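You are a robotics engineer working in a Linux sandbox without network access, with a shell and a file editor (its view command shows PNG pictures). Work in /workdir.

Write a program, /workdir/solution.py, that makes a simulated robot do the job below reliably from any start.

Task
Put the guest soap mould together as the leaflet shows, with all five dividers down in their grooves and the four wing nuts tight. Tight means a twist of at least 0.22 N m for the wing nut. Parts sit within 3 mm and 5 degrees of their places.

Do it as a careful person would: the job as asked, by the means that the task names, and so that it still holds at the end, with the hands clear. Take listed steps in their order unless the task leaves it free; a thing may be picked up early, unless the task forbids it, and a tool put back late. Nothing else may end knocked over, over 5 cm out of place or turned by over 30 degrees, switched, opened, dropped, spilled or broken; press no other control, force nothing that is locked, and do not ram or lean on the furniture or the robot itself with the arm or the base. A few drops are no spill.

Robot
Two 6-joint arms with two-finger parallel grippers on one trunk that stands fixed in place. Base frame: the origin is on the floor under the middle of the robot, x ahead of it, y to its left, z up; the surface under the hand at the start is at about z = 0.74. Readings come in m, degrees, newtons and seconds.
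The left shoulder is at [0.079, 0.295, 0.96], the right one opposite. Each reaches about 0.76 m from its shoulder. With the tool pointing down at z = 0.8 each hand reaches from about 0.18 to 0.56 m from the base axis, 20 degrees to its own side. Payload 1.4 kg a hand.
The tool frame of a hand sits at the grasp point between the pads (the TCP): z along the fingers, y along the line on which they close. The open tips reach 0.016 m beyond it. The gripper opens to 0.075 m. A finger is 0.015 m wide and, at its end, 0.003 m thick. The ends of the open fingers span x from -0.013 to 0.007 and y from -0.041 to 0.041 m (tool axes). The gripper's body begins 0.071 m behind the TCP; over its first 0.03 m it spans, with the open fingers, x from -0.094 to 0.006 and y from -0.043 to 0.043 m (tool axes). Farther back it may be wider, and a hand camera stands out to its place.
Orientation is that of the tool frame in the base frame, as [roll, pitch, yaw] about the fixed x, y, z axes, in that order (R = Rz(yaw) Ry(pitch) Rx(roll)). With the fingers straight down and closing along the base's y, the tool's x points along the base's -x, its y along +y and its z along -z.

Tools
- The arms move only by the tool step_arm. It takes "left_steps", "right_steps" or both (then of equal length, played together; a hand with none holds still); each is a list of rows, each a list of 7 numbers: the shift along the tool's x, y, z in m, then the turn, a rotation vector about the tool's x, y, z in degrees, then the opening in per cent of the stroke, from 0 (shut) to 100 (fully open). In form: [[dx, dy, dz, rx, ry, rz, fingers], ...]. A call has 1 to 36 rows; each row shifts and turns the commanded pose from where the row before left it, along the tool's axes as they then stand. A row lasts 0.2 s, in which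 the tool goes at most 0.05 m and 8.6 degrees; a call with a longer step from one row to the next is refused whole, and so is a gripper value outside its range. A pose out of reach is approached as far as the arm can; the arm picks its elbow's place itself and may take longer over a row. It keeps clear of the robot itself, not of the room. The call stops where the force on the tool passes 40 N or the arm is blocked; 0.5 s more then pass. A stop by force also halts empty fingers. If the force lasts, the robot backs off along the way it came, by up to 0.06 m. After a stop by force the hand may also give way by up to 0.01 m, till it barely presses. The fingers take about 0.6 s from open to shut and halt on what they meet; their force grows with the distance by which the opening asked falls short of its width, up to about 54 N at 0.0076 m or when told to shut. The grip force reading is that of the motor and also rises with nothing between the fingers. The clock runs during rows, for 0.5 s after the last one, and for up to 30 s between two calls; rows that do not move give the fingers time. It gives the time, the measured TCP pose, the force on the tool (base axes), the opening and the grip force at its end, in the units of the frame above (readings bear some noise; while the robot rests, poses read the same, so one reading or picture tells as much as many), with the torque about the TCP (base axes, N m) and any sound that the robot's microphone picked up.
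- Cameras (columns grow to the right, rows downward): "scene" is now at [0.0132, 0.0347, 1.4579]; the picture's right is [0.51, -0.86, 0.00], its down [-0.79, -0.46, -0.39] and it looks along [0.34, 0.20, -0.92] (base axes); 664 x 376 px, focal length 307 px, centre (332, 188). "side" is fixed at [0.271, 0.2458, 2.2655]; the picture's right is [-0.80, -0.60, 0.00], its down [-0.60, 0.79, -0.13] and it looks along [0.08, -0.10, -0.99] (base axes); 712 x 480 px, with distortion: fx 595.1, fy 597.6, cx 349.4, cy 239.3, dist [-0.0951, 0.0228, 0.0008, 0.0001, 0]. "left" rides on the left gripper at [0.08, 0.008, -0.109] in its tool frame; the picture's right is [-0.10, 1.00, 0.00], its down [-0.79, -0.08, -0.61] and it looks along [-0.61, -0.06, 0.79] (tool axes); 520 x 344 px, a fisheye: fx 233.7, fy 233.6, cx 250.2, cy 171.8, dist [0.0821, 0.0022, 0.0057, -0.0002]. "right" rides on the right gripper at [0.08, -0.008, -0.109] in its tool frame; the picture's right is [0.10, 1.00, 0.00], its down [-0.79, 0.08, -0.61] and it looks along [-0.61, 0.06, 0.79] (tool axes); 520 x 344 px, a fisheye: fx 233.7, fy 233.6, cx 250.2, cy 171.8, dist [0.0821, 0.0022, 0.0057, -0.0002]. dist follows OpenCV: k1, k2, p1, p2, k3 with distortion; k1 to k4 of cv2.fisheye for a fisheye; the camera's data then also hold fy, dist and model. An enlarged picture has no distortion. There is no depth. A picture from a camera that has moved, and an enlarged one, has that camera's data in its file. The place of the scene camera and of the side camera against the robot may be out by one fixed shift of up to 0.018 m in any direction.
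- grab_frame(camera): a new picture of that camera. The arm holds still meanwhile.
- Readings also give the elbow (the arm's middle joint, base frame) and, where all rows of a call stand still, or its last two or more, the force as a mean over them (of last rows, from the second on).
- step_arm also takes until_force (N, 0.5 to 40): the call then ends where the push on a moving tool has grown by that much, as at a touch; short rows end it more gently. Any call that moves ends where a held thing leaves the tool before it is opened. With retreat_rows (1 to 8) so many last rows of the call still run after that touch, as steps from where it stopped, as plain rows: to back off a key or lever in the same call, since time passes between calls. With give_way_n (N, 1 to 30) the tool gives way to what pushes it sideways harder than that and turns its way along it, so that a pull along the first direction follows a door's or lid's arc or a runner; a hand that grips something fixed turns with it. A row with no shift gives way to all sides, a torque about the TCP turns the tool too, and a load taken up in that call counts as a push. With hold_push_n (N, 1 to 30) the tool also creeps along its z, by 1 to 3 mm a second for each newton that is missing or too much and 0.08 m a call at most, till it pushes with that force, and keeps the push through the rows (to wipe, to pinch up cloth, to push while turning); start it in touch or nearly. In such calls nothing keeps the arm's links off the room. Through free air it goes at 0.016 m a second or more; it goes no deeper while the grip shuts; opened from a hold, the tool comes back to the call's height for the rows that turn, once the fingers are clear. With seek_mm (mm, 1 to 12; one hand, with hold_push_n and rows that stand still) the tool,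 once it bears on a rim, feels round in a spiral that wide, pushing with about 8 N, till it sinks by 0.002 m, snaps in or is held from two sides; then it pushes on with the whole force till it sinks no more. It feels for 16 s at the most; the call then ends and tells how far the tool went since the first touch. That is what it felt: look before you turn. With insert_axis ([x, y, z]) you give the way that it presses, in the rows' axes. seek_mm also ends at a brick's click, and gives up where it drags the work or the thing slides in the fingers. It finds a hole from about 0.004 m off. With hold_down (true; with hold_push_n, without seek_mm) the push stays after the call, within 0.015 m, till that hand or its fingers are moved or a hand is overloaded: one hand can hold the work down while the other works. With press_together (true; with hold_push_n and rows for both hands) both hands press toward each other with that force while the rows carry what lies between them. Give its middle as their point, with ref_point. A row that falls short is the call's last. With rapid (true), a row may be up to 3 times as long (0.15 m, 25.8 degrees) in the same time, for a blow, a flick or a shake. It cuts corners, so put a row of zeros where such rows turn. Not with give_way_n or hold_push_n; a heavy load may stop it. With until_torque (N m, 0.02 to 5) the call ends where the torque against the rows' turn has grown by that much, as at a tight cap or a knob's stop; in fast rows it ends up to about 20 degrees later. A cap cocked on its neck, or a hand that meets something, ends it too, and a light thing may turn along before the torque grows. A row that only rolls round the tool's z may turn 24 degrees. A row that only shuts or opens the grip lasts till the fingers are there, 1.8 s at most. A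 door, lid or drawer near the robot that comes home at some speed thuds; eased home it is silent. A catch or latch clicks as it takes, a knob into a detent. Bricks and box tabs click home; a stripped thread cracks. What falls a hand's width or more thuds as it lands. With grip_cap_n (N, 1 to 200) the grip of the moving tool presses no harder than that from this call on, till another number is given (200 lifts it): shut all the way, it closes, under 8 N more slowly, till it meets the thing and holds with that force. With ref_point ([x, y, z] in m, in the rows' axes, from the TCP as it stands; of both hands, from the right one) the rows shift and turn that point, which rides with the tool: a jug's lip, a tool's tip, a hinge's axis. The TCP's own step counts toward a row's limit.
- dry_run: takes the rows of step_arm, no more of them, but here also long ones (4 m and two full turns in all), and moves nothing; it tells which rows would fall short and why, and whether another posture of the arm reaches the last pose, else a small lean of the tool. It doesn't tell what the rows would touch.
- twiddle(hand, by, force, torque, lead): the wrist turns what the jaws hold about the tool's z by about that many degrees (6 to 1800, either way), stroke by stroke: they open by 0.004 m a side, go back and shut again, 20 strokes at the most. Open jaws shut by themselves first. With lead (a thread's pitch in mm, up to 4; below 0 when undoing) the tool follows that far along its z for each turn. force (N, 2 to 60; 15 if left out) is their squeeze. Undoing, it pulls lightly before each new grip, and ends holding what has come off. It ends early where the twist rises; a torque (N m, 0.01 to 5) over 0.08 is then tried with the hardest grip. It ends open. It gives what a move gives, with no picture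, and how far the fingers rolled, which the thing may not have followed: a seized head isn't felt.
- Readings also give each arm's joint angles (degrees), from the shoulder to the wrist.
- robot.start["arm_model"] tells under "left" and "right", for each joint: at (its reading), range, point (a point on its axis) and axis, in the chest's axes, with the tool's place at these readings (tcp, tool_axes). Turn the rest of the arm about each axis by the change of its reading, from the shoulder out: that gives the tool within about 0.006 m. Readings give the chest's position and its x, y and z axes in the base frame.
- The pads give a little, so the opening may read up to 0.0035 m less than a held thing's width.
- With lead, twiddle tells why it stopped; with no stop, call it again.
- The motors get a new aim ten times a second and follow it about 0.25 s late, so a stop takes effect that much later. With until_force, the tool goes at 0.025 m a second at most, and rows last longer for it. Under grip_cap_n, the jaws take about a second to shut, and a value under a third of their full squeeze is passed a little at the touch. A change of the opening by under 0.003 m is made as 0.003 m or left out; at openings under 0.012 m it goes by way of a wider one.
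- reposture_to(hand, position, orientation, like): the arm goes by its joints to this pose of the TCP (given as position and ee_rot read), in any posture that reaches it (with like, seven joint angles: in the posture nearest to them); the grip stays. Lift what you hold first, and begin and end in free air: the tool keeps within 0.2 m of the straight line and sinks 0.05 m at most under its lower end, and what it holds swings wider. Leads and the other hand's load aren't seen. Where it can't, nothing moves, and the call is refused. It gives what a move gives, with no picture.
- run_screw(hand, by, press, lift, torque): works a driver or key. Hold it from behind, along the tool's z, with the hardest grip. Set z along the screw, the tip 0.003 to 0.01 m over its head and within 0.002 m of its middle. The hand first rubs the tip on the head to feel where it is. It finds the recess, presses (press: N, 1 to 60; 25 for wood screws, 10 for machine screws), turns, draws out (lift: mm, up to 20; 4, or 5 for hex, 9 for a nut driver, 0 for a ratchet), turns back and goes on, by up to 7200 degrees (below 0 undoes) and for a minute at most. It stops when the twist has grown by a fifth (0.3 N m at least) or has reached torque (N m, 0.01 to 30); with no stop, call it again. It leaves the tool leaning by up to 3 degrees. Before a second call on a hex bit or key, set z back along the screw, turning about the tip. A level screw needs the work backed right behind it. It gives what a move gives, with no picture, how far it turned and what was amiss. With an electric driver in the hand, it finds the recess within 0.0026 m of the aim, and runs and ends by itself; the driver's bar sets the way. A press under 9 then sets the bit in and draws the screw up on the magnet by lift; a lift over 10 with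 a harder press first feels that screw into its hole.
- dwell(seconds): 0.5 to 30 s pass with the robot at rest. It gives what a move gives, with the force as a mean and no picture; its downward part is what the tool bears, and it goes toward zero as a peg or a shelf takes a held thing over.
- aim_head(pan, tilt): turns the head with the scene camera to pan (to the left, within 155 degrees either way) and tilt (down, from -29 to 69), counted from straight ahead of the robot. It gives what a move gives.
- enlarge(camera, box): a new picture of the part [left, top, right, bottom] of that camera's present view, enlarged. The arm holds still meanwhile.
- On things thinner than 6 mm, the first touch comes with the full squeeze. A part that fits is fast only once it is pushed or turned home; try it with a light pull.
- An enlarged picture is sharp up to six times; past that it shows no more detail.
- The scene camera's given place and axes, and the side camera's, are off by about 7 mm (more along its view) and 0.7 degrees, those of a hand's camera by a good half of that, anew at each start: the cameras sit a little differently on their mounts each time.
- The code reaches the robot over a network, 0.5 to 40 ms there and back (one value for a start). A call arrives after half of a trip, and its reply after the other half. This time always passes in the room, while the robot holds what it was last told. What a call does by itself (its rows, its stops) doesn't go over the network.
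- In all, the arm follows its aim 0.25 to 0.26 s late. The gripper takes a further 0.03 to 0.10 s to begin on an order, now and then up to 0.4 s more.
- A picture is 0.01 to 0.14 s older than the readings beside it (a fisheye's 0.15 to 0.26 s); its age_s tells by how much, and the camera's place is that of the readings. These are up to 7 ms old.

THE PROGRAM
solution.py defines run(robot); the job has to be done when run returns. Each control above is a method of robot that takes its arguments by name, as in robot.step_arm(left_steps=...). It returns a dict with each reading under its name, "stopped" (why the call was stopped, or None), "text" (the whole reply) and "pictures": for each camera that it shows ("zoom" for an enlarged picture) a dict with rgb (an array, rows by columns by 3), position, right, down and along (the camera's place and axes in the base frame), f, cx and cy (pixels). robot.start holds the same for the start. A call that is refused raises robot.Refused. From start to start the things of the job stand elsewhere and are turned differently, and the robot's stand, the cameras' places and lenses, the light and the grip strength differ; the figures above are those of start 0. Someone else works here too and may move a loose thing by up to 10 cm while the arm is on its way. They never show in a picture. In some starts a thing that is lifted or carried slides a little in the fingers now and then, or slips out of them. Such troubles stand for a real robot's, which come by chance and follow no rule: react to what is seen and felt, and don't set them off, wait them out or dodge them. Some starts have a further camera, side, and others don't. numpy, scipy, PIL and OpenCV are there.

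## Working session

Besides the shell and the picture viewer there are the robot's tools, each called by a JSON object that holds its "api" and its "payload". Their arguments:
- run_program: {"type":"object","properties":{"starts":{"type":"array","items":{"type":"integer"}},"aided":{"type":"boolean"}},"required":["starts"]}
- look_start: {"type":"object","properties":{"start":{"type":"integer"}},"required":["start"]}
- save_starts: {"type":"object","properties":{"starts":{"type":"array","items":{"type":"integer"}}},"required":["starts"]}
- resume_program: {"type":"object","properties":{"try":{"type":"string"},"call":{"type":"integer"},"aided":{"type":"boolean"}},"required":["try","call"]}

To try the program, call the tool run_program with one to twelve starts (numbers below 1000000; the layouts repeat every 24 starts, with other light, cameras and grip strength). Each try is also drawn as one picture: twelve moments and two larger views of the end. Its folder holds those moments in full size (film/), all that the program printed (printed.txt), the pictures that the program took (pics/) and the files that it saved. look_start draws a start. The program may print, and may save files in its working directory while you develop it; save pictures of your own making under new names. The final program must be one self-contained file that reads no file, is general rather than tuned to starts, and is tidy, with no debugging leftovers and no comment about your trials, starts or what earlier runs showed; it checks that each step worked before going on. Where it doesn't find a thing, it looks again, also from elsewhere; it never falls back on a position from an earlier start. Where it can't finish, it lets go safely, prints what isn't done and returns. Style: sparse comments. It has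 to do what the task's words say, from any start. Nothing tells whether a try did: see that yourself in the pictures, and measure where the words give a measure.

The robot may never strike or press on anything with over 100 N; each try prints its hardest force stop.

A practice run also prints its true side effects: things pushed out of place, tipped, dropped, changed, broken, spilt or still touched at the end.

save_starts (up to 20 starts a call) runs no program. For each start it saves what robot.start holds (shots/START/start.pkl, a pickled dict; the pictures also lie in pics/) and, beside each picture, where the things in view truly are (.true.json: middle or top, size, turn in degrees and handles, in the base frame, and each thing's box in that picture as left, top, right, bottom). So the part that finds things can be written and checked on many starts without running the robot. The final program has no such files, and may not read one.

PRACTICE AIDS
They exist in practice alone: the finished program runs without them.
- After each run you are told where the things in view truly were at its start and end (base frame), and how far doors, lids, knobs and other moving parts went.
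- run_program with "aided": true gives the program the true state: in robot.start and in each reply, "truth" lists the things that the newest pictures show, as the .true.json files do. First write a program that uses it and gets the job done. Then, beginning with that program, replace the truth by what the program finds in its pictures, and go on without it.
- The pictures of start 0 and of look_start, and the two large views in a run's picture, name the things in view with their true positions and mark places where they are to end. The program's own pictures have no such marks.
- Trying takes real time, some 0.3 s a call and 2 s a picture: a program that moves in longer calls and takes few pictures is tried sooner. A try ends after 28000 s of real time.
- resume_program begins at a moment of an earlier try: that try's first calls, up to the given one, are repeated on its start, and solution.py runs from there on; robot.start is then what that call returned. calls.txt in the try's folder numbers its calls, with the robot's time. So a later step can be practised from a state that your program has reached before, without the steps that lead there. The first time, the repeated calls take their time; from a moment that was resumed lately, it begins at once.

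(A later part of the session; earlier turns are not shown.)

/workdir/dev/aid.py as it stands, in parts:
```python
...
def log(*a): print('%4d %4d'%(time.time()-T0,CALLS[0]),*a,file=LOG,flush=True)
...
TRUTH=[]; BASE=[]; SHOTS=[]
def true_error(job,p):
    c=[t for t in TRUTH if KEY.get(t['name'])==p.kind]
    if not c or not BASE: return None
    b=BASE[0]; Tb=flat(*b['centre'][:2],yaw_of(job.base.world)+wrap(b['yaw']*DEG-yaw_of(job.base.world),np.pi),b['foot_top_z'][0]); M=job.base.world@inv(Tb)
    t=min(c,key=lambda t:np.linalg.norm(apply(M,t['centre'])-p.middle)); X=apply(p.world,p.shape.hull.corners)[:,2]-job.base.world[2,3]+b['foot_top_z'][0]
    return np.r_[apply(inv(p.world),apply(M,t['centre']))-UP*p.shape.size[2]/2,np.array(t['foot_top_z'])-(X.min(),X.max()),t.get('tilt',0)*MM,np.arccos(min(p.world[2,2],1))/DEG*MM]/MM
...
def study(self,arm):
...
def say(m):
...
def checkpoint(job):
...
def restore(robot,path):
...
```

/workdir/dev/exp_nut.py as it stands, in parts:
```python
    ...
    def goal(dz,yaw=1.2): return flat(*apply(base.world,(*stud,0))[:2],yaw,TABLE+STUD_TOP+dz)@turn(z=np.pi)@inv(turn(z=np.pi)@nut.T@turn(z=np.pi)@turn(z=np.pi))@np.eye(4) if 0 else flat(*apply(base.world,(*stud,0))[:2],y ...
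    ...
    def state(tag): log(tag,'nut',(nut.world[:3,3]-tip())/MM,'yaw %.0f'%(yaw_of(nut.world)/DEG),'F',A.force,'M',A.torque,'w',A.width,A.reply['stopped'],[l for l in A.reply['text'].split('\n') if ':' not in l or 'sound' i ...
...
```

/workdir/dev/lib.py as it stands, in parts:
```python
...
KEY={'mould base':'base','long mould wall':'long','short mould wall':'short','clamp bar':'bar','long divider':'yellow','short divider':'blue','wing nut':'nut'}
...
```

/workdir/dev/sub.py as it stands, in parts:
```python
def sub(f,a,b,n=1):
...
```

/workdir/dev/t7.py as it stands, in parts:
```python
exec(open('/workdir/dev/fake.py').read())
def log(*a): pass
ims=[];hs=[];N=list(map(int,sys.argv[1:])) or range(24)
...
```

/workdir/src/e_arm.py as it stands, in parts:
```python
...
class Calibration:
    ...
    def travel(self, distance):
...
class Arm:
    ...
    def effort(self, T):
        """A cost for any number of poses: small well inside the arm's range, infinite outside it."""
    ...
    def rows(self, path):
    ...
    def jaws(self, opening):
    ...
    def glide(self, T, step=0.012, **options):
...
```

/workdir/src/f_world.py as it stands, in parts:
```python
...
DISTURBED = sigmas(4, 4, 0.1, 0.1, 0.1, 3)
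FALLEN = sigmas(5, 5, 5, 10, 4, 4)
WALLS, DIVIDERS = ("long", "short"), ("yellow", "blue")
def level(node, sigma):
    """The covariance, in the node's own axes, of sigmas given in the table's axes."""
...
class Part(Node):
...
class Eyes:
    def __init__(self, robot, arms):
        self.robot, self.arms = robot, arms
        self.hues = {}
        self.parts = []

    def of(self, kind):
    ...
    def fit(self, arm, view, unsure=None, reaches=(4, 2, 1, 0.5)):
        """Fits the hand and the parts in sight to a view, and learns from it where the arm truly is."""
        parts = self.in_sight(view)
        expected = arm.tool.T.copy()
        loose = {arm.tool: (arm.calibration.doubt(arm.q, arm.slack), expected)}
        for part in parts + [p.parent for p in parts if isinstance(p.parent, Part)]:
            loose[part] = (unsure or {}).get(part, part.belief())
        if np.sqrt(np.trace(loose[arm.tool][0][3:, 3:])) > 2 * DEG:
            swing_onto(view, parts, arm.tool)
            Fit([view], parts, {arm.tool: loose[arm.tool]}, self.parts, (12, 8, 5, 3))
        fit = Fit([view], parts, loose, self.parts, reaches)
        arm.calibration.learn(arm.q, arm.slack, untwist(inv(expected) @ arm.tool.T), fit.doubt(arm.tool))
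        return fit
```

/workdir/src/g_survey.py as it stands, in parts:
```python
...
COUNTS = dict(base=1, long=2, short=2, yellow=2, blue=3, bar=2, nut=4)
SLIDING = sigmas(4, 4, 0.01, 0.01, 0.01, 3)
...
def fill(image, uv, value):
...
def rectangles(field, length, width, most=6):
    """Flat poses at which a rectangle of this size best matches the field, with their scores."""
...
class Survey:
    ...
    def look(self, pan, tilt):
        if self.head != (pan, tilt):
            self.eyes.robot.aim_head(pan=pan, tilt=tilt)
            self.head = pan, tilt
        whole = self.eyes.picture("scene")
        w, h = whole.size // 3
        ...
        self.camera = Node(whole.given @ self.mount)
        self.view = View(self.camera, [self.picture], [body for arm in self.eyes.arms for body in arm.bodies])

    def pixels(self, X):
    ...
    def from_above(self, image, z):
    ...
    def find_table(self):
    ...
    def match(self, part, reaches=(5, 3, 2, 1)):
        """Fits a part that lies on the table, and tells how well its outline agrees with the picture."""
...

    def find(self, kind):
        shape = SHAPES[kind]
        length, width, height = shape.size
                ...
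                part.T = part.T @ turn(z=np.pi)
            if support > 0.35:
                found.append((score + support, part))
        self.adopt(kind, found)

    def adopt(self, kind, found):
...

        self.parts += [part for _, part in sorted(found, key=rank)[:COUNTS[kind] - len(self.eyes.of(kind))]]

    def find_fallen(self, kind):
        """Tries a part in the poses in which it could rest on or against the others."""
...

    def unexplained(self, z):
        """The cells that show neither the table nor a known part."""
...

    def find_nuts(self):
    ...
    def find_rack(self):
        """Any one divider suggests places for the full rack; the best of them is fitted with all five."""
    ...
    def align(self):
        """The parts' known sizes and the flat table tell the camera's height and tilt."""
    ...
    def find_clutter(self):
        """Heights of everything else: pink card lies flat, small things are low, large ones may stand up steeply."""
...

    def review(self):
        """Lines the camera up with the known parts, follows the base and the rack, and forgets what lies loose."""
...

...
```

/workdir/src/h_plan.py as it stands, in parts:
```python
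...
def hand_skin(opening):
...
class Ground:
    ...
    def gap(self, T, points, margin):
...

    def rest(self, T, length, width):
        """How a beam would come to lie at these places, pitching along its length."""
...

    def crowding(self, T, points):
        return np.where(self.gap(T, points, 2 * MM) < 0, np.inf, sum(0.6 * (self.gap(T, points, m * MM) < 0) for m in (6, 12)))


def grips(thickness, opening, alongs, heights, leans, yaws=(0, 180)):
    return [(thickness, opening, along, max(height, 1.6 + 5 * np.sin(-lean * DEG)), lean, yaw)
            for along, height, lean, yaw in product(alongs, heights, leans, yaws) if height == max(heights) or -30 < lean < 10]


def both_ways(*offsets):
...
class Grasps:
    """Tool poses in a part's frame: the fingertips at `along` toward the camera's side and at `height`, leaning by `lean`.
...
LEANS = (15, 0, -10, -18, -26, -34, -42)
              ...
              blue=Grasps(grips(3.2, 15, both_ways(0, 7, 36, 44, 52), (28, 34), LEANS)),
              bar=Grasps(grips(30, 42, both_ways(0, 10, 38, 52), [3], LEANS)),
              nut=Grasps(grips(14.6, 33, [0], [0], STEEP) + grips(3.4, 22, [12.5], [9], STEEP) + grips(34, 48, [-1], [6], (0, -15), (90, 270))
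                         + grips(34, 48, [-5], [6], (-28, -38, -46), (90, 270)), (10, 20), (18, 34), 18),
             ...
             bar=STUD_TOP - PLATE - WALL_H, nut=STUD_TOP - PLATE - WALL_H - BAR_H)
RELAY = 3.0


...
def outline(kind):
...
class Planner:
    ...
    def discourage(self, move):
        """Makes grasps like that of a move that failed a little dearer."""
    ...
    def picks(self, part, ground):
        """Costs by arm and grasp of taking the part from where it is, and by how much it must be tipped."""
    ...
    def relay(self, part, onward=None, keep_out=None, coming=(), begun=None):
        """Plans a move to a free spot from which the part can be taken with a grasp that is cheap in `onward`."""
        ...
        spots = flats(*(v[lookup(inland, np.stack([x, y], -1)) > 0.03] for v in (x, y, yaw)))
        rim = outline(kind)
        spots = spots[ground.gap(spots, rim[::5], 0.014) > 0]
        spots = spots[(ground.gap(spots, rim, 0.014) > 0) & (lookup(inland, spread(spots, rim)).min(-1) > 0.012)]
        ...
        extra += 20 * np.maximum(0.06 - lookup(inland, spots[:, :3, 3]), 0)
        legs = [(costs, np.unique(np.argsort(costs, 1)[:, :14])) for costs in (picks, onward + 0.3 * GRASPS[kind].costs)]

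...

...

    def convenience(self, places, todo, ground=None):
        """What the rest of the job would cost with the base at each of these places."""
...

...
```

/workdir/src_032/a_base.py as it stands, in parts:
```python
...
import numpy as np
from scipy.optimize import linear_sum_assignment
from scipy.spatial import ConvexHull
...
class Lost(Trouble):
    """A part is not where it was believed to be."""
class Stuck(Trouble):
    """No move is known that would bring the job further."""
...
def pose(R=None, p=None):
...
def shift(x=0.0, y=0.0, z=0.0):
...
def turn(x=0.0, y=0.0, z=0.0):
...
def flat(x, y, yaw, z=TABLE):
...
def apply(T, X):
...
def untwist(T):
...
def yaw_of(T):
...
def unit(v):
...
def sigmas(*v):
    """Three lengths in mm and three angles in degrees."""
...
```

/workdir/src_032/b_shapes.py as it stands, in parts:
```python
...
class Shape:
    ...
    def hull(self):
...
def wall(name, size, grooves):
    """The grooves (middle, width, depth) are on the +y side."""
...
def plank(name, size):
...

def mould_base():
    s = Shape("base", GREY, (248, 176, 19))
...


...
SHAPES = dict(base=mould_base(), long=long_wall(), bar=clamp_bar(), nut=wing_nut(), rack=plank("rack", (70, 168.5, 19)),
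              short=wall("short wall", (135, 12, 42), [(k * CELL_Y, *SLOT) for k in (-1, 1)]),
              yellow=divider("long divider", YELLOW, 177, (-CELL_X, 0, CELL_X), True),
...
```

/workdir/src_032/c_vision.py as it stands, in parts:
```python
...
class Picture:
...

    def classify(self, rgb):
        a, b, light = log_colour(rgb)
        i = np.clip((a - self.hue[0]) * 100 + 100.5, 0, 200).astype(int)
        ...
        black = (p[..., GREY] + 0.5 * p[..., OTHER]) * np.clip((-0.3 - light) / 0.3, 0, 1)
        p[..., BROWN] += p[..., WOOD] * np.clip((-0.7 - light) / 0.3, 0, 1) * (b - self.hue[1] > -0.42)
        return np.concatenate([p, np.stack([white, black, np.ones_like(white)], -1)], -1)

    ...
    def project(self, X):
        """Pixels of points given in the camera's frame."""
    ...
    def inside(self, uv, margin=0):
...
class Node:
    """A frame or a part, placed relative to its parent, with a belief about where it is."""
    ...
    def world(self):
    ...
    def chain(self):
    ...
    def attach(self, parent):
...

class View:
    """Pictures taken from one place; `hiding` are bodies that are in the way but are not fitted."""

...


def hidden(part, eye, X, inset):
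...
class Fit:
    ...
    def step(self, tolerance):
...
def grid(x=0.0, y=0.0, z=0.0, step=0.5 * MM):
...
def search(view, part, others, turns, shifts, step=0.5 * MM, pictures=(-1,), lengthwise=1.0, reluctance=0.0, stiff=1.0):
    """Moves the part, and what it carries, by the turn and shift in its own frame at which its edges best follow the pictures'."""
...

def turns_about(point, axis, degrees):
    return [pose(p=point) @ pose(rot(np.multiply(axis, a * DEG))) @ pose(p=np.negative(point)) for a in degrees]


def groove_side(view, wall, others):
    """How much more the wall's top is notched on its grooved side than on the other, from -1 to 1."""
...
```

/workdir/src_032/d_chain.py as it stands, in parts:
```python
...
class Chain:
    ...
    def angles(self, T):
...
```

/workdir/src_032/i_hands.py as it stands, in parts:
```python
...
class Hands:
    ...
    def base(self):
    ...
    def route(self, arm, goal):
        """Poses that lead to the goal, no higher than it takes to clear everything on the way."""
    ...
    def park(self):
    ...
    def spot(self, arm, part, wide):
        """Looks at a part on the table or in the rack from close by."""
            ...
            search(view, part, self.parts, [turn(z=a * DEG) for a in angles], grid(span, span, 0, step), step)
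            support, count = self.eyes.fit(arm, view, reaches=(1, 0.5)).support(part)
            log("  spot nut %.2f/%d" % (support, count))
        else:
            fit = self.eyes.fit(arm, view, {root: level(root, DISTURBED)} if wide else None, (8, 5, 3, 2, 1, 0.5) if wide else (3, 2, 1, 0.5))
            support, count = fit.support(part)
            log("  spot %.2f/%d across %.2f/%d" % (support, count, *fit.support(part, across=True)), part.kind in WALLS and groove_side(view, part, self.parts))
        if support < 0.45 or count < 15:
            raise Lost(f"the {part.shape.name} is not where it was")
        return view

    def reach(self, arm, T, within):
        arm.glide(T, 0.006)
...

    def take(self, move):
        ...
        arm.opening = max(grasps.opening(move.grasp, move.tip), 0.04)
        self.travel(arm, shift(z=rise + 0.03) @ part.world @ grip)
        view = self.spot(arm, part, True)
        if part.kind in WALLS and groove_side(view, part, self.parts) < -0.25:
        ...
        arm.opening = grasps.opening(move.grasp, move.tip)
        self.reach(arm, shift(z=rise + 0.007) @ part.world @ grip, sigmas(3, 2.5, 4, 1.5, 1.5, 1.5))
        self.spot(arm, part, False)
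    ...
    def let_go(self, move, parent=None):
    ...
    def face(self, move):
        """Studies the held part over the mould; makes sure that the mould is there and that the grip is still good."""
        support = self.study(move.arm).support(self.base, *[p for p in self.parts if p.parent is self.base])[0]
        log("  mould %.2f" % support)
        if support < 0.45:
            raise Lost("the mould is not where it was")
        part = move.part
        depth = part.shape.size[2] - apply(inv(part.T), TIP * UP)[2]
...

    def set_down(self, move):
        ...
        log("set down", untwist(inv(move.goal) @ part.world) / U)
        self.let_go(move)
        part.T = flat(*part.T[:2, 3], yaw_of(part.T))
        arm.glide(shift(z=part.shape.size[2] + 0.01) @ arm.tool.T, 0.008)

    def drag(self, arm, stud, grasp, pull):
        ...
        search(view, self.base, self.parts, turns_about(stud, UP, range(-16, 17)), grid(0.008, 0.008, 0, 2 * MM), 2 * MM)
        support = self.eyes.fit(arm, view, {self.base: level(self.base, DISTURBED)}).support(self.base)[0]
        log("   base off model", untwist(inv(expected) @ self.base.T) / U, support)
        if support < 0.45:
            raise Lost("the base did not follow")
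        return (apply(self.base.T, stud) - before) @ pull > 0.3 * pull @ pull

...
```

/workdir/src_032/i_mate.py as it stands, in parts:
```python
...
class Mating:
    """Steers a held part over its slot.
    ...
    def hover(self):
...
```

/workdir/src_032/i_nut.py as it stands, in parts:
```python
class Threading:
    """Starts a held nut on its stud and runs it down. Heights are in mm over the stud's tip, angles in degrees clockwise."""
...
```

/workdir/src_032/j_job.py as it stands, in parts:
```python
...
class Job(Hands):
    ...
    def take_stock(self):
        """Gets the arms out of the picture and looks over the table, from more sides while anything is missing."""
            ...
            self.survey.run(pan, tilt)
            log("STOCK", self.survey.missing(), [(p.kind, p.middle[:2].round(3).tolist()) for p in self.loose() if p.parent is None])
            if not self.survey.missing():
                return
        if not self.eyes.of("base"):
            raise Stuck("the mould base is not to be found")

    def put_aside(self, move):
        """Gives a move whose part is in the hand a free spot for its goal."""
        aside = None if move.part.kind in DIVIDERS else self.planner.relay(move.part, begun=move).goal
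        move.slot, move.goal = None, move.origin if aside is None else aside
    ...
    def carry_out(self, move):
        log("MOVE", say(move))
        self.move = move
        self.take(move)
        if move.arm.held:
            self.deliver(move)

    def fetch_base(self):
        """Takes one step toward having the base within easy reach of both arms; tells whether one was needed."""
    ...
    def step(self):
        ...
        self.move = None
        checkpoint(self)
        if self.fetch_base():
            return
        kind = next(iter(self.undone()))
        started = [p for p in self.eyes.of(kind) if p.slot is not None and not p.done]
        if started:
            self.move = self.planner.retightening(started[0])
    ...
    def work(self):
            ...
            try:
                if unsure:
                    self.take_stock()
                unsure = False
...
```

View /workdir/pics/a.png

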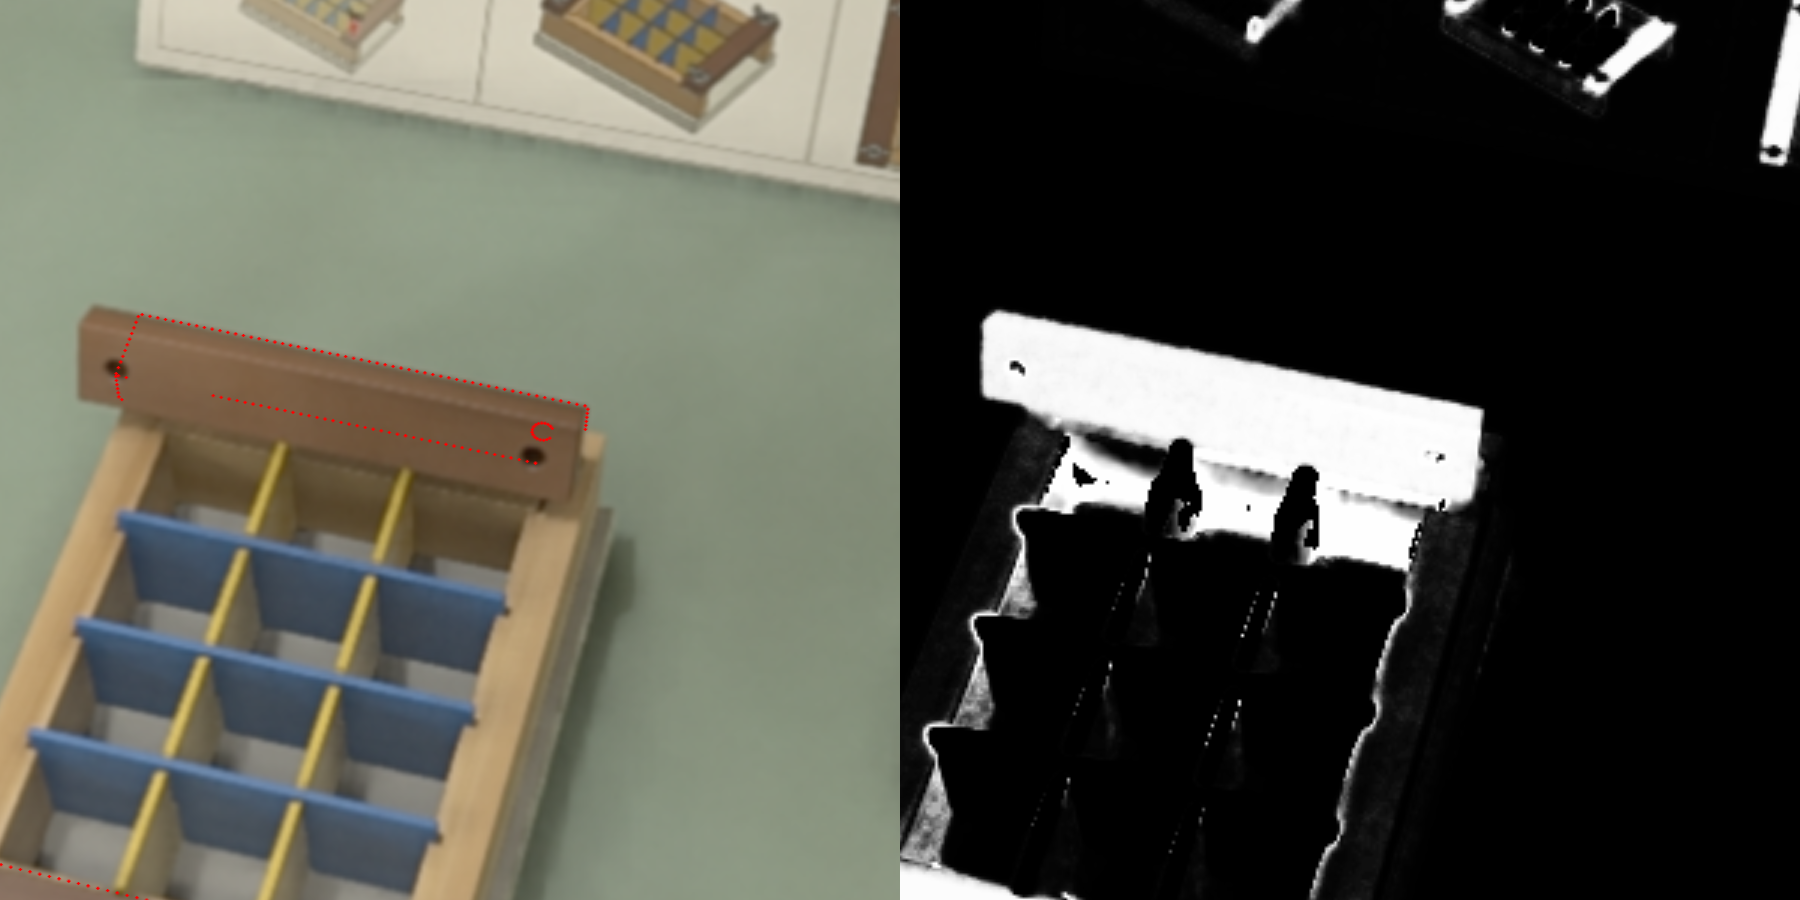

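```bash
cd /workdir && grep -h "TRUE-model bar" runs/03[12]_*/log.txt | awk '{$1="";$2="";print}' | sed 's/after.*//' | cut -c1-110 | head -50; grep -B3 "slipped out" runs/031_start27/log.txt runs/027_start8/log.txt runs/027_start0/log.txt | cut -c1-200; grep -A14 -n "^ *[0-9]* *50[1-4] " runs/032_start39/calls.txt | cut -c1-200 | head -8
```

```text
  TRUE-model bar before [-2.7 0.5 0.2 -0. 0.3 1. 0.3] 
  TRUE-model bar before [-1.3 0.6 1.3 0.6 0.4 0. 0.4] 
  TRUE-model bar before [-3.7 4. 0.1 0.2 0.3 0. 0.3] 
  TRUE-model bar before [-2.3 3.5 -0. 0.4 -0.5 0. 0.3] 
  TRUE-model bar before [-0.4 0.3 2.6 2. 2.5 1. 0.2] 
  TRUE-model bar before [-0.1 -0.5 1.1 1.4 1.6 0. 0.4] 
  TRUE-model bar before [-4.6 1.2 1.8 1.6 1.9 0. 0.2] 
  TRUE-model bar before [ 3.8 2.7 0.4 -0.1 1.6 1. 0.1] 
  TRUE-model bar before [ 0.1 0.1 0.5 -0. 0. 1. 0.3] 
  TRUE-model bar before [-1.1 -0.6 0.4 0.7 0.7 0. 0.7] 
  TRUE-model bar before [ 2.4 0.3 -1. 0.2 -0. 0. 0.1] 
  TRUE-model bar before [ 3.1 -0.5 0.6 -0.2 0.5 1. 0.3] 
  TRUE-model bar before [0.3 0.5 2.1 1.6 1.9 1. 0.4] 
  TRUE-model bar before [1.6 0.5 1. 0.9 1.9 0. 0.1] 
  TRUE-model bar before [-0.5 1.9 0. -0.7 1. 1. 0.5] 
  TRUE-model bar before [-1.4 -0.2 0.8 -1.1 2. 1. 0.4] 
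  TRUE-model bar before [ 1.2 -0.3 1.1 0.6 1.5 1. 0.2] 
  TRUE-model bar before [0.8 0.2 2.3 2.4 2.5 0. 0.3] 
  TRUE-model bar before [0.9 0.3 0.5 1.5 0.6 0. 0.3] 
  TRUE-model bar before [-0.9 -2.1 -1.4 -2. -0.8 1. 0.3] 
  TRUE-model bar before [1.4 0.2 1.1 1.2 1. 1. 0.5] 
  TRUE-model bar before [1.7 0.8 3.6 3.2 3.9 0. 0.2] 
  TRUE-model bar before [0. 0.6 0.4 0.8 0.8 1. 0.3] 
  TRUE-model bar before [ 0.6 -1.7 -0.1 -0.9 0. 0. 0. ] 
  TRUE-model bar before [-0.3 0.1 0.3 -0.1 0.5 1. 0.3] 
  TRUE-model bar before [1.2 0.6 2. 2.1 2.1 0. 0.4] 
  TRUE-model bar before [ 3.6 1. -0.1 -0.7 0. 1. 0.7] 
  TRUE-model bar before [-2.4 -2.8 -2.1 -3.3 0.2 2. 0.6] 
  TRUE-model bar before [-0.5 -0. -0. -0.3 0.6 0. 0.1] 
  TRUE-model bar before [0.5 1.3 2.3 1.3 2.1 1. 0.4] 
  TRUE-model bar before [-0.4 -0.8 0.1 0.2 1. 1. 0.3] 
  TRUE-model bar before [-0.8 2.5 -0.2 -0.8 0.7 1. 0.2] 
  TRUE-model bar before [-3.1 0.7 3.4 3.4 3.7 0. 0.3] 
  TRUE-model bar before [ 1.1 -1.8 0.9 -0.2 2.3 1. 0.9] 
  TRUE-model bar before [ 3. -0.4 0.3 0.3 0.6 1. 0.2] 
  TRUE-model bar before [0.6 1.1 0.2 1.3 0.4 0. 0.3] 
  TRUE-model bar before [-2.3 1.3 1.8 1.3 1.9 1. 0.5] 
  TRUE-model bar before [ 1.8 -2.1 1.1 -0.4 1. 1. 0.2] 
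  TRUE-model bar before [-0.5 -3.1 -1.7 -1.5 -1.2 1. 0.6] 
  TRUE-model bar before [-1.4 -1.5 0.7 1.4 1.2 1. 1.1] 
  TRUE-model bar before [0.5 0.9 2.4 1.2 2.9 1. 0.8] 
  TRUE-model bar before [-0.4 0. 1.6 1.2 1.5 1. 0.4] 
runs/031_start27/log.txt- 157   28    reach [ 1.3  -2.66  0.01  0.51  0.48  0.02] [-0.15 -0.34 -0.03  0.04  0.16 -0.15] [ 0.4 -0.2 -0.6]
runs/031_start27/log.txt- 158   29 took bar [-0.15 -0.   -0.03  0.    0.16 -0.  ] width 0.029 58.2
runs/031_start27/log.txt- 162   31   ! step_arm stopped in row 7 (left hand): the held thing left the tool; the commanded pose is now the measured one [("left joints allow a turn about the tool's z of
runs/031_start27/log.txt: 162   31 TROUBLE the clamp bar slipped out
--
runs/027_start8/log.txt-    self.check(arm, arm.glide(shift(z=0.02) @ arm.tool.T, 0.005))
runs/027_start8/log.txt-    ~~~~~~~~~~^^^^^^^^^^^^^^^^^^^^^^^^^^^^^^^^^^^^^^^^^^^^^^^^^^^
runs/027_start8/log.txt-  File "/workdir/src/i_hands.py", line 62, in check
runs/027_start8/log.txt:    raise Trouble(f"the {arm.held.shape.name} slipped out")
runs/027_start8/log.txt:<run_path>.Trouble: the wing nut slipped out
--
runs/027_start0/log.txt-    self.check(arm, arm.along([poses[0]], 0.012, list(poses[2:-1:2]) + [poses[-1]], [goal]))
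runs/027_start0/log.txt-    ~~~~~~~~~~^^^^^^^^^^^^^^^^^^^^^^^^^^^^^^^^^^^^^^^^^^^^^^^^^^^^^^^^^^^^^^^^^^^^^^^^^^^^^^
runs/027_start0/log.txt-  File "/workdir/src/i_hands.py", line 62, in check
runs/027_start0/log.txt:    raise Trouble(f"the {arm.held.shape.name} slipped out")
runs/027_start0/log.txt:<run_path>.Trouble: the clamp bar slipped out
501:501 973.3 s step_arm
502:502 974.7 s step_arm
503:503 976.2 s step_arm
504:504 981.0 s step_arm
505-505 982.4 s step_arm
506-506 984.1 s step_arm
507-507 991.2 s step_arm
508-508 991.2 s grab_frame
```

```bash
cd /workdir && python3 - <<'EOF'
exec(open('/workdir/dev/sub.py').read())
s=open('src/g_survey.py').read()
a=s.index('    def find_fallen(self'); b=s.index('    def unexplained(self')
open('src/g_survey.py','w').write(s[:a]+'''    def traces(self, kind):
        """Places where a missing part's colour shows, on the table or above it."""
        shape = SHAPES[kind]
        colour = self.picture.classify(self.picture.rgb, strict=True)[..., shape.colour].copy()
        for part in self.parts:
            if part.shape.colour == shape.colour:
                fill(colour, self.pixels(apply(part.world, part.shape.hull.corners)), 0.0)
        found = rectangles(self.from_above(colour, 0.035) * self.table, 0.8 * shape.size[0], shape.size[1], 2)
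        return [T[:3, 3] + 0.035 * UP for T, _ in found]

'''+s[b:])
s=open('src/h_plan.py').read()
a=s.index('    def rest(self'); b=s.index('    def crowding(self')
open('src/h_plan.py','w').write(s[:a]+s[b:])
sub('c_v','''    def classify(self, rgb):
''','''    def classify(self, rgb, strict=False):
        """How well each colour suits each class; unless strict, very dark wood passes for brown."""
''')
sub('c_v','''        p[..., BROWN] += p[..., WOOD] * np.clip((-0.7 - light) / 0.3, 0, 1) * (b - self.hue[1] > -0.42)
''','''        if not strict:
            p[..., BROWN] += p[..., WOOD] * np.clip((-0.7 - light) / 0.3, 0, 1) * (b - self.hue[1] > -0.42)
''')
sub('c_v','''def turns_about(''','''def carve(colour, views, parts, spot, step=4 * MM):
    """The largest body near a spot that has this colour in at least two views, and another colour in none."""
    X = np.moveaxis(np.mgrid[-38:39, -38:39, :32], 0, -1) * step + (*spot[:2], TABLE + step / 2)
    votes = np.zeros(X.shape[:3])
    for view in views:
        picture, eye, left = view.pictures[0], view.camera.world[:3, 3], votes >= 0
        uv = picture.project(apply(inv(view.camera.world), X[left]))
        u, v = np.clip(uv + 0.5, 0, picture.size - 1).astype(int).T
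        seen = picture.inside(uv, 2) & ~np.any([hidden(p, eye, X[left], -MM) for p in parts + view.hiding], 0)
        known = np.any([hidden(p, eye, eye + 3 * (X[left] - eye), -MM) for p in parts if p.shape.colour == colour], 0)
        votes[left] += seen * np.where(picture.classify(picture.rgb[v, u], strict=True)[:, colour] > 0.25, ~known, -np.inf).clip(-9)
    bodies, count = label(votes >= 2)
    return X[bodies == 1 + np.bincount(bodies.ravel())[1:].argmax()] if count else np.zeros((0, 3))


def locate(shape, views, parts, spot):
    """The pose of a long part that may lie any way up, or None."""
    X = carve(shape.colour, views, parts, spot)
    log("   carved", len(X))
    if len(X) < 150:
        return None
    axis = np.linalg.eigh(np.cov(X.T))[1][:, -1]
    side = unit(np.cross(UP, axis))
    frame = pose(np.c_[axis, side, np.cross(axis, side)], X.mean(0))
    best = (0.0, None)
    for along, roll in product((0, -0.018, 0.018), range(0, 180, 30)):
        node = Node(frame @ shift(along) @ turn(x=roll * DEG) @ shift(z=-shape.size[2] / 2), shape)
        for _ in range(2):
            fit = Fit(views, [node], {node: sigmas(8, 8, 8, 20, 8, 8)}, parts, (6, 4, 2, 1))
        score = fit.support(node)[0] * (2 + fit.support(node, across=True)[0]) / 3
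        log("    try", along, roll, "%.2f/%d" % fit.support(node), "%.2f/%d" % fit.support(node, across=True), node.T[:3, 3] * 1000, node.T[2, :3])
        best = max(best, (score, node.T), key=lambda b: b[0])
    return best[1] if best[0] > 0.45 else None


def turns_about(''')
sub('a_b','''from scipy.optimize''','''from scipy.ndimage import label
from scipy.optimize''')
sub('b_s','''def mould_base():''','''def bar_on_edge():
    s = plank("clamp bar", (172.2, 15, 30))
    return s


def mould_base():''')
sub('b_s','''def bar_on_edge():
    s = plank("clamp bar", (172.2, 15, 30))
    return s


''','')
sub('b_s','''              short=wall(''','''              on_edge=plank("clamp bar", (172.2, 15, 30)), short=wall(''')
sub('b_s','''              on_edge=plank("clamp bar", (172.2, 15, 30)), short=wall(''','''              on_edge=plank("clamp bar", (172.2, 15, 30)),
              short=wall(''')
# eyes: undo
sub('f_w','''        self.hues = {}
        self.parts = []
''','''        self.hues, self.parts, self.earlier = {}, [], None
''')
sub('f_w','''        if np.sqrt(np.trace(loose[arm.tool][0][3:, 3:])) > 2 * DEG:
''','''        self.earlier = {node: node.T for node in loose}, arm.calibration.state.copy(), arm.calibration.cov.copy()
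        if np.sqrt(np.trace(loose[arm.tool][0][3:, 3:])) > 2 * DEG:
''')
s=open('src/f_world.py').read()
open('src/f_world.py','w').write(s+'''
    def confirm(self, arm, fit, part):
        """Takes the last fit back unless it shows the part, or what it carries, where it was expected."""
        support, count = fit.support(part, *[p for p in self.parts if p.parent is part])
        log("  confirm", part.kind, "%.2f/%d" % (support, count), "across %.2f/%d" % fit.support(part, across=True))
        if support < 0.45 or count < 15:
            poses, arm.calibration.state, arm.calibration.cov = self.earlier
            for node, T in poses.items():
                node.T = T
            part.lost = True
            raise Lost(f"the {part.shape.name} is not where it was")
''')
sub('i_h','''            support, count = self.eyes.fit(arm, view, reaches=(1, 0.5)).support(part)
            log("  spot nut %.2f/%d" % (support, count))
        else:
            fit = self.eyes.fit(arm, view, {root: level(root, DISTURBED)} if wide else None, (8, 5, 3, 2, 1, 0.5) if wide else (3, 2, 1, 0.5))
            support, count = fit.support(part)
            log("  spot %.2f/%d across %.2f/%d" % (support, count, *fit.support(part, across=True)), part.kind in WALLS and groove_side(view, part, self.parts))
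        if support < 0.45 or count < 15:
            raise Lost(f"the {part.shape.name} is not where it was")
        return view
''','''            fit = self.eyes.fit(arm, view, reaches=(1, 0.5))
        elif wide:
            fit = self.eyes.fit(arm, view, {root: 0.5 * FALLEN if root.propped else level(root, DISTURBED)}, (8, 5, 3, 2, 1, 0.5))
        else:
            fit = self.eyes.fit(arm, view, reaches=(3, 2, 1, 0.5))
        self.eyes.confirm(arm, fit, part)
        return view
''')
sub('i_h','''        support = self.study(move.arm).support(self.base, *[p for p in self.parts if p.parent is self.base])[0]
        log("  mould %.2f" % support)
        if support < 0.45:
            raise Lost("the mould is not where it was")
''','''        self.eyes.confirm(move.arm, self.study(move.arm), self.base)
''')
sub('i_h','''        support = self.eyes.fit(arm, view, {self.base: level(self.base, DISTURBED)}).support(self.base)[0]
        log("   base off model", untwist(inv(expected) @ self.base.T) / U, support)
        if support < 0.45:
            raise Lost("the base did not follow")
''','''        self.eyes.confirm(arm, self.eyes.fit(arm, view, {self.base: level(self.base, DISTURBED)}), self.base)
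        log("   base off model", untwist(inv(expected) @ self.base.T) / U)
''')
sub('i_h','''        self.travel(arm, shift(z=rise + 0.03) @ part.world @ grip)
''','''        self.travel(arm, part.world @ shift(z=rise + 0.03) @ grip)
''')
sub('i_h','''        self.reach(arm, shift(z=rise + 0.007) @ part.world @ grip,''','''        self.reach(arm, part.world @ shift(z=rise + 0.007) @ grip,''')
sub('i_h','''        self.let_go(move)
        part.T = flat(*part.T[:2, 3], yaw_of(part.T))
        arm.glide(shift(z=part.shape.size[2] + 0.01) @ arm.tool.T, 0.008)
''','''        self.let_go(move)
        part.T, part.lost = flat(*part.T[:2, 3], yaw_of(part.T)), part.kind in TOPPLE
        arm.glide(pose(p=move.goal[:3, 2] * (part.shape.size[2] + 0.01)) @ arm.tool.T, 0.008)
''')
sub('i_h','''    def reach(self, arm, T, within):''','''    def hunt(self, spot):
        """Looks for a fallen bar from several sides with a hand camera."""
        views = [self.survey.view]
        for arm, T in self.planner.vantages(spot):
            self.use(arm)
            arm.opening = STROKE
            self.travel(arm, T)
            view = self.eyes.view(arm)
            self.eyes.fit(arm, view)
            views.append(View(frozen(arm.camera), view.pictures, map(frozen, view.hiding)))
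        dump(self, views, spot)  # dev
        T = locate(SHAPES["bar"], views, self.parts, spot)
        if T is not None:
            middle = T @ shift(z=BAR_H / 2)
            forms = [Part(kind, middle @ turn(x=roll * DEG) @ shift(z=-SHAPES[kind].size[2] / 2))
                     for kind, roll in (("bar", 0), ("bar", 180), ("on_edge", 90), ("on_edge", 270))]
            part = min(forms, key=lambda p: min(self.planner.picks(p, self.planner.ground())[0].min() + RELAY * (p.kind != "bar"), 20) - p.T[2, 2])
            if part.T[2, 2] > np.cos(4 * DEG) and part.T[2, 3] < TABLE + 2.5 * MM:
                part.T = flat(*part.T[:2, 3], yaw_of(part.T))
            log("HUNTED", part.kind, part.middle * 1000, part.T[2, :3], true_error(self, part))
            self.parts.append(part)
        return T is not None

    def reach(self, arm, T, within):''')
sub('c_v','''class View:''','''def frozen(node):
    return Node(node.world, node.shape)


class View:''')
sub('g_s','''[body for arm in self.eyes.arms for body in arm.bodies])''','''[frozen(body) for arm in self.eyes.arms for body in arm.bodies])''')
sub('h_p','''              bar=Grasps(grips(30, 42, both_ways(0, 10, 38, 52), [3], LEANS)),
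''','''              bar=Grasps(grips(30, 42, both_ways(0, 10, 38, 52, 70), [2], LEANS), (10, 20), tall=15),
              on_edge=Grasps(grips(15, 27, both_ways(0, 20, 45, 65), (14, 20), LEANS), (10, 20), tall=30),
''')
sub('h_p','''max(height, 1.6 + 5 * np.sin(-lean * DEG))''','''max(height, 1.6 + 5 * abs(np.sin(lean * DEG)))''')
sub('h_p','''RELAY = 3.0
''','''TOPPLE = dict(on_edge=shift(y=-0.018) @ turn(x=-38 * DEG) @ shift(y=-BAR_H / 2))
RELAY = 3.0
''')
sub('h_p','''        rim = outline(kind)
        spots = spots[ground.gap(spots, rim[::5], 0.014) > 0]''','''        rim = outline("bar" if kind in TOPPLE else kind)
        spots = spots[ground.gap(spots, rim[::5], 0.014) > 0]''')
sub('h_p','''        legs = [(costs,''','''        spots = spots @ TOPPLE.get(kind, np.eye(4))
        legs = [(costs,''')
sub('h_p','''    def convenience(self''','''    def vantages(self, spot):
        """Three poses of one hand, well above everything, from which it sees a spot from other sides than the head."""
        ground, options = self.ground(), {arm: [] for arm in self.arms}
        for arm, yaw, lean in product(self.arms, range(0, 360, 12), (36, 24, 12, 0, -12)):
            T = turn(z=yaw * DEG) @ DOWN @ turn(y=lean * DEG)
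            camera = T @ arm.camera.T
            sight = camera[:3, :3] @ unit(np.array([0, -0.12, 1]))
            distance = (spot[2] - TABLE - 0.16 - camera[2, 3]) / sight[2]
            T[:3, 3] = spot - distance * sight - camera[:3, 3]
            if distance < 0.42 and arm.effort(T) < 1.2 and ground.gap(T, hand_skin(STROKE), 0.014) > 0.02:
                options[arm].append((sight, T))
        arm = max(self.arms, key=lambda arm: len(options[arm]))
        chosen = [(unit(spot - self.survey.camera.T[:3, 3]), None)]
        for _ in range(min(3, len(options[arm]))):
            chosen.append(min(options[arm], key=lambda option: max(option[0] @ sight for sight, _ in chosen) + 0.3 * option[0][2]))
        return [(arm, T) for _, T in sorted(chosen[1:], key=lambda option: arm.chain.angles(option[1])[5])]

    def convenience(self''')
s=open('src/g_survey.py').read()
a=s.index('    def review(self')
open('src/g_survey.py','w').write(s[:a]+'''    def follow(self, root):
        """Finds the base or the rack again, with what it carries, even if it has been pushed aside."""
        group = [root] + [p for p in self.parts if p.parent is root]
        support = Fit([self.view], group, {root: SLIDING}, self.parts, (4, 2, 1)).support(*group)[0]
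        log("  review", root.kind, support)
        if support < 0.55:
            before = root.T
            search(self.view, root, self.parts, turns_about((0, 0, 0), UP, range(-40, 41, 2)), grid(0.12, 0.12, 0, 3 * MM), 3 * MM)
            if Fit([self.view], group, {root: SLIDING}, self.parts, (4, 2, 1)).support(*group)[0] < support + 0.1:
                root.T = before

    def shown(self, part):
        """The share of a part that is in view."""
        X, eye = apply(part.world, part.shape.rows[::4, :3]), self.camera.T[:3, 3]
        covered = np.any([hidden(p, eye, X, 0.0) for p in self.parts + self.view.hiding if p is not part], 0)
        return np.mean(self.picture.inside(self.pixels(X)) & ~covered)

    def review(self):
        """Lines the camera up with the known parts, and forgets the loose ones that are no longer where they were."""
        loose = [p for p in self.parts if p.parent is None and p.kind not in ("base", "rack")]
        self.phantoms += [p for p in loose if p.lost]
        self.parts[:] = [p for p in self.parts if p not in self.phantoms]
        parts = [p for p in self.parts if p.kind != "nut" and (p.parent is None or isinstance(p.parent, Part))]
        Fit([self.view], parts, {self.camera: level(self.camera, sigmas(3, 3, 3, 0.5, 0.5, 0.5))}, self.parts, (6, 4, 2, 1))
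        for root in self.eyes.of("base") + self.eyes.of("rack"):
            self.follow(root)
        for part in loose:
            if part in self.parts and self.shown(part) > 0.6 and (part.kind == "nut" or self.match(part) < 0.55):
                self.parts.remove(part)
        for part in self.parts:
            part.lost = False

    def wanted(self, kind):
        return COUNTS[kind] - sum(p.shape.name == SHAPES[kind].name for p in self.parts)

    def missing(self):
        return [kind for kind in COUNTS if self.wanted(kind)]

    def run(self, pan=15, tilt=58):
        self.look(pan, tilt)
        first = not self.parts
        if not first:
            self.review()
        self.find_table()
        for kind in self.missing():
            if kind not in ("nut", *DIVIDERS):
                self.find(kind, strict=kind == "bar" and not first)
        if not self.eyes.of("rack"):
            self.find_rack()
        if first and self.parts:
            self.align()
            self.find_table()
        self.mount = inv(self.picture.given) @ self.camera.T
        self.find_nuts()
        self.find_clutter()
''')
sub('g_s','''sorted(found, key=rank)[:COUNTS[kind] - len(self.eyes.of(kind))]]''','''sorted(found, key=rank)[:self.wanted(kind)]]''')
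sub('g_s','''    def find(self, kind):
''','''    def find(self, kind, strict):
        """Looks for parts of a kind that stand on the table; if strict, only for those that are in plain view."""
''')
sub('g_s','''            if support > 0.35:
                found.append((score + support, part))
''','''            log("   find", kind, part.middle[:2], "%.2f %.2f %.2f" % (score, support, self.shown(part)))
            if support > 0.35 and not (strict and min(score, support, self.shown(part)) < 0.75):
                found.append((score + support, part))
''')
sub('j_j','''            log("STOCK", self.survey.missing(), [(p.kind, p.middle[:2].round(3).tolist()) for p in self.loose() if p.parent is None])
            if not self.survey.missing():
                return
''','''            log("STOCK", self.survey.missing(), [(p.kind, p.middle[:2].round(3).tolist()) for p in self.loose() if p.parent is None])
            if self.survey.wanted("bar") and self.eyes.of("base") and not self.working_load():
                lost = [p.middle * (1, 1, 0) + (TABLE + 0.035) * UP for p in self.survey.phantoms if p.shape.name == "clamp bar"]
                any(self.hunt(spot) for spot in self.survey.traces("bar") + lost[-1:])
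                self.park()
                self.survey.find_clutter()
            if not self.survey.missing():
                return
''')
sub('j_j',' and not self.working_load():',' and not any(arm.held for arm in self.arms):')
sub('j_j','''        checkpoint(self)
        if self.fetch_base():
            return
''','''        checkpoint(self)
        if self.fetch_base():
            return
        for bar in self.eyes.of("on_edge"):
            return self.carry_out(self.planner.relay(bar))
''')
sub('j_j','''        log("MOVE", say(move))
        self.move = move
''','''        log("MOVE", say(move))
        if not np.isfinite(move.cost):
            raise Stuck(f"a {move.part.shape.name} is out of reach")
        self.move = move
''')
sub('j_j','''                if unsure:
                    self.take_stock()''','''                if unsure or any(part.lost for part in self.parts):
                    self.take_stock()''')
EOF
grep -n "def dump\|def true_error" dev/aid.py; cat >> dev/aid.py <<'EOF'
def dump(job,views,spot):
    import gzip
    pickle.dump(dict(spot=spot,views=[(v.camera.T,{k:(x.astype(np.float16) if k=='rgb' else x) for k,x in v.pictures[0].__dict__.items() if k!='grain'},[b.T for b in v.hiding]) for v in views],parts=[(p.kind,p.world) for p in job.parts],truth=list(TRUTH),base=list(BASE)),gzip.open(f'hunt{CALLS[0]}.pkl','wb',1))
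KEY_OF=dict(on_edge='bar')
EOF
sed -i "s/c=\[t for t in TRUTH if KEY.get(t\['name'\])==p.kind\]/c=[t for t in TRUTH if KEY.get(t['name'])==KEY_OF.get(p.kind,p.kind)]/" dev/aid.py
sed -i 's/^def log(\*a): pass/def log(*a):\n    if a[0]=="   find" and a[1]=="bar": print(*a)/' dev/t7.py; (time python3 dev/t7.py) 2>&1 | cut -c1-150 | tail -90
```

```text
17:def true_error(job,p):
   find bar [ 0.49 -0.12] 0.38 0.40 0.88
   find bar [ 0.53 -0.1 ] 0.35 0.07 0.80
   find bar [ 0.53 -0.17] 0.33 0.31 1.00
9 12.0s n 17 miss [] off [6.83 4.58 0.01] bad [] cam [-0.27  0.52] 14
   find bar [0.38 0.11] 0.98 0.98 1.00
   find bar [0.32 0.17] 0.93 0.99 1.00
   find bar [ 0.54 -0.12] 0.40 0.32 1.00
   find bar [ 0.57 -0.13] 0.39 0.09 1.00
   find bar [ 0.58 -0.09] 0.36 0.07 1.00
   find bar [ 0.58 -0.11] 0.34 0.30 1.00
10 9.6s n 17 miss [] off [9.46 7.11 0.19] bad [] cam [0.19 0.3 ] -3
   find bar [ 0.36 -0.01] 0.98 0.99 1.00
   find bar [0.25 0.07] 0.79 0.98 1.00
   find bar [ 0.54 -0.18] 0.34 0.11 1.00
   find bar [ 0.51 -0.18] 0.32 0.27 1.00
   find bar [ 0.52 -0.13] 0.30 0.07 1.00
11 11.4s n 17 miss [] off [-18.81   3.38   0.46] bad [] cam [0.41 0.33] -7
   find bar [0.28 0.15] 0.89 0.98 1.00
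   find bar [0.36 0.05] 0.84 0.98 1.00
   find bar [ 0.53 -0.06] 0.45 0.38 0.93
   find bar [ 0.49 -0.06] 0.43 0.39 0.88
12 13.7s n 17 miss [] off [  8.88 -12.32   0.13] bad [('nut', 0, 0, 14)] cam [-0.   0.2] 16
   find bar [0.35 0.21] 0.87 0.99 1.00
   find bar [0.29 0.17] 0.83 0.97 1.00
   find bar [ 0.51 -0.04] 0.41 0.24 1.00
   find bar [ 0.47 -0.03] 0.41 0.34 1.00
13 17.2s n 17 miss [] off [13.24  5.55  0.36] bad [] cam [-0.16 -0.51] 21
   find bar [0.38 0.04] 0.88 0.98 1.00
   find bar [ 0.28 -0.01] 0.83 0.95 1.00
   find bar [ 0.53 -0.22] 0.45 0.34 1.00
   find bar [ 0.49 -0.21] 0.43 0.32 1.00
14 12.9s n 17 miss [] off [-9.61 -2.53 -0.33] bad [('short', 6, 0, 0)] cam [-0.13  0.22] 9
   find bar [0.33 0.12] 0.95 0.95 1.00
   find bar [0.39 0.25] 0.80 0.99 0.99
   find bar [ 0.54 -0.11] 0.50 0.30 1.00
   find bar [ 0.5 -0.1] 0.49 0.34 1.00
   find bar [ 0.53 -0.07] 0.43 0.11 1.00
   find bar [ 0.59 -0.02] 0.32 0.24 1.00
15 14.9s n 17 miss [] off [-14.04  -6.52   0.18] bad [] cam [0.05 0.47] 14
   find bar [0.35 0.08] 0.92 0.98 1.00
   find bar [0.27 0.1 ] 0.86 0.91 1.00
   find bar [ 0.51 -0.19] 0.32 0.28 1.00
16 13.1s n 17 miss [] off [11.1   4.08  0.45] bad [] cam [-0.22  0.66] 8
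   find bar [0.44 0.12] 0.97 0.99 1.00
   find bar [0.37 0.19] 0.94 1.00 1.00
17 10.7s n 17 miss [] off [-2.01 -8.15 -0.29] bad [] cam [ 0.17 -0.13] 8
   find bar [0.33 0.09] 0.92 0.99 1.00
   find bar [0.42 0.1 ] 0.90 0.99 1.00
   find bar [ 0.55 -0.16] 0.36 0.07 1.00
   find bar [ 0.56 -0.13] 0.35 0.12 0.90
   find bar [ 0.57 -0.16] 0.31 0.07 1.00
   find bar [ 0.55 -0.19] 0.31 0.07 1.00
18 9.3s n 17 miss [] off [-2.32 -0.09 -0.4 ] bad [] cam [ 0.69 -0.14] 8
   find bar [0.23 0.32] 0.87 0.90 1.00
   find bar [0.29 0.13] 0.79 0.99 1.00
   find bar [ 0.5  -0.06] 0.42 0.32 1.00
   find bar [ 0.47 -0.07] 0.41 0.11 1.00
   find bar [ 0.47 -0.04] 0.38 0.10 1.00
   find bar [ 0.47 -0.11] 0.33 0.30 1.00
19 10.8s n 17 miss [] off [-8.55 -2.67  0.46] bad [('nut', 0, -1, 29)] cam [-0.48  0.58] 21
   find bar [0.33 0.04] 0.95 0.98 1.00
   find bar [0.39 0.29] 0.89 0.97 1.00
   find bar [ 0.58 -0.02] 0.48 0.34 1.00
   find bar [ 0.54 -0.01] 0.46 0.25 1.00
   find bar [ 0.55 -0.02] 0.39 0.14 1.00
20 14.9s n 17 miss [] off [ 1.85  0.31 -0.09] bad [('nut', -1, -2, 17)] cam [-0.11  0.14] 16
   find bar [0.36 0.16] 0.98 0.98 1.00
   find bar [0.28 0.3 ] 0.98 0.99 1.00
   find bar [ 0.56 -0.13] 0.55 0.37 1.00
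   find bar [ 0.52 -0.09] 0.55 0.36 1.00
   find bar [ 0.54 -0.1 ] 0.43 0.09 1.00
   find bar [ 0.55 -0.04] 0.36 0.20 1.00
21 15.9s n 17 miss [] off [-18.02   3.59  -0.59] bad [] cam [-0.2   0.15] 3
   find bar [0.32 0.14] 0.98 0.91 1.00
   find bar [0.24 0.28] 0.89 0.95 1.00
   find bar [ 0.53 -0.08] 0.53 0.37 1.00
   find bar [ 0.49 -0.07] 0.49 0.39 1.00
   find bar [ 0.5 -0.1] 0.43 0.13 1.00
   find bar [ 0.51 -0.05] 0.41 0.07 0.93
22 11.9s n 17 miss [] off [-13.24 -11.12  -0.07] bad [] cam [ 0.01 -0.19] -2
   find bar [0.39 0.15] 0.95 0.97 1.00
   find bar [0.3  0.12] 0.94 0.99 1.00
   find bar [ 0.56 -0.14] 0.39 0.31 1.00
   find bar [ 0.51 -0.14] 0.39 0.29 1.00
   find bar [ 0.53 -0.15] 0.38 0.05 1.00
23 12.8s n 17 miss [] off [-12.46   2.59  -0.  ] bad [] cam [-0.09  0.28] -9

real	4m42.343s
user	4m41.091s
sys	0m24.269s
```

```bash
cd /workdir && cat dev/stub.py; cat > dev/drop.py <<'EOF'
exec(open('/workdir/dev/aid.py').read())
def practise(robot,cp,seed,n,kind='bar',lo=0.55):
    job=restore(robot,cp); rng=np.random.default_rng(seed); left=[n]; _deliver=Job.deliver
    def deliver(self,move):
        if move.part.kind==kind and (move.slot is not None or lo<0.5):
            if not left[0]: raise SystemExit
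            left[0]-=1; arm=move.arm; part=move.part
            goal=(Mating(self.eyes,move).hover() if kind!='nut' else Threading(self.eyes,move).aim(14)) if move.slot is not None else shift(z=0.02)@move.goal@inv(part.T)
            goal=shift(*rng.normal(0,0.012,2))@goal@turn(z=rng.normal(0,0.2))
            poses=self.route(arm,goal); k=max(int(len(poses)*rng.uniform(lo,1.0)),3); poses=poses[:k]
            arm.along([poses[0]],0.012,list(poses[2:-1:2])+[poses[-1]],[poses[-1]]); arm.held=None; part.attach(None); part.lost=True
            log('DROP at',part.middle*1000); arm.jaws(0.06); raise Lost('dropped on purpose')
        return _deliver(self,move)
    Job.deliver=deliver
    _stock=Job.take_stock
    def stock(self):
        _stock(self); log('  truth',[(t['centre'],t.get('yaw'),t.get('tilt'),t['foot_top_z']) for t in TRUTH if KEY.get(t['name'])==kind])
    Job.take_stock=stock
    unsure=False; bad=0
    try:
        for _ in range(60):
            try:
                if unsure or any(p.lost for p in job.parts): job.take_stock()
                unsure=False; job.step()
            except Trouble as e:
                log('TROUBLE',e.args[0]); unsure=True; bad=0 if 'purpose' in e.args[0] else bad+1
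                if bad>2: break
                if isinstance(e,Stuck): job.place=None
                elif job.move: job.planner.discourage(job.move) if bad else None
    except SystemExit: pass
    except Exception: log(traceback.format_exc())
    log('END')
EOF
cat > solution.py <<'EOF'
exec(open('/workdir/dev/drop.py').read())
def run(robot): practise(robot,'/workdir/runs/032_start39/cp494.pkl',1,5)
EOF
```

```text
exec(open('/workdir/dev/aid.py').read())
def run(robot):
    job=Job(Counted(robot)); job.PATIENCE=6
    try: job.work(); job.finish()
    except Exception: log(traceback.format_exc())
    log('END',job.undone())
```

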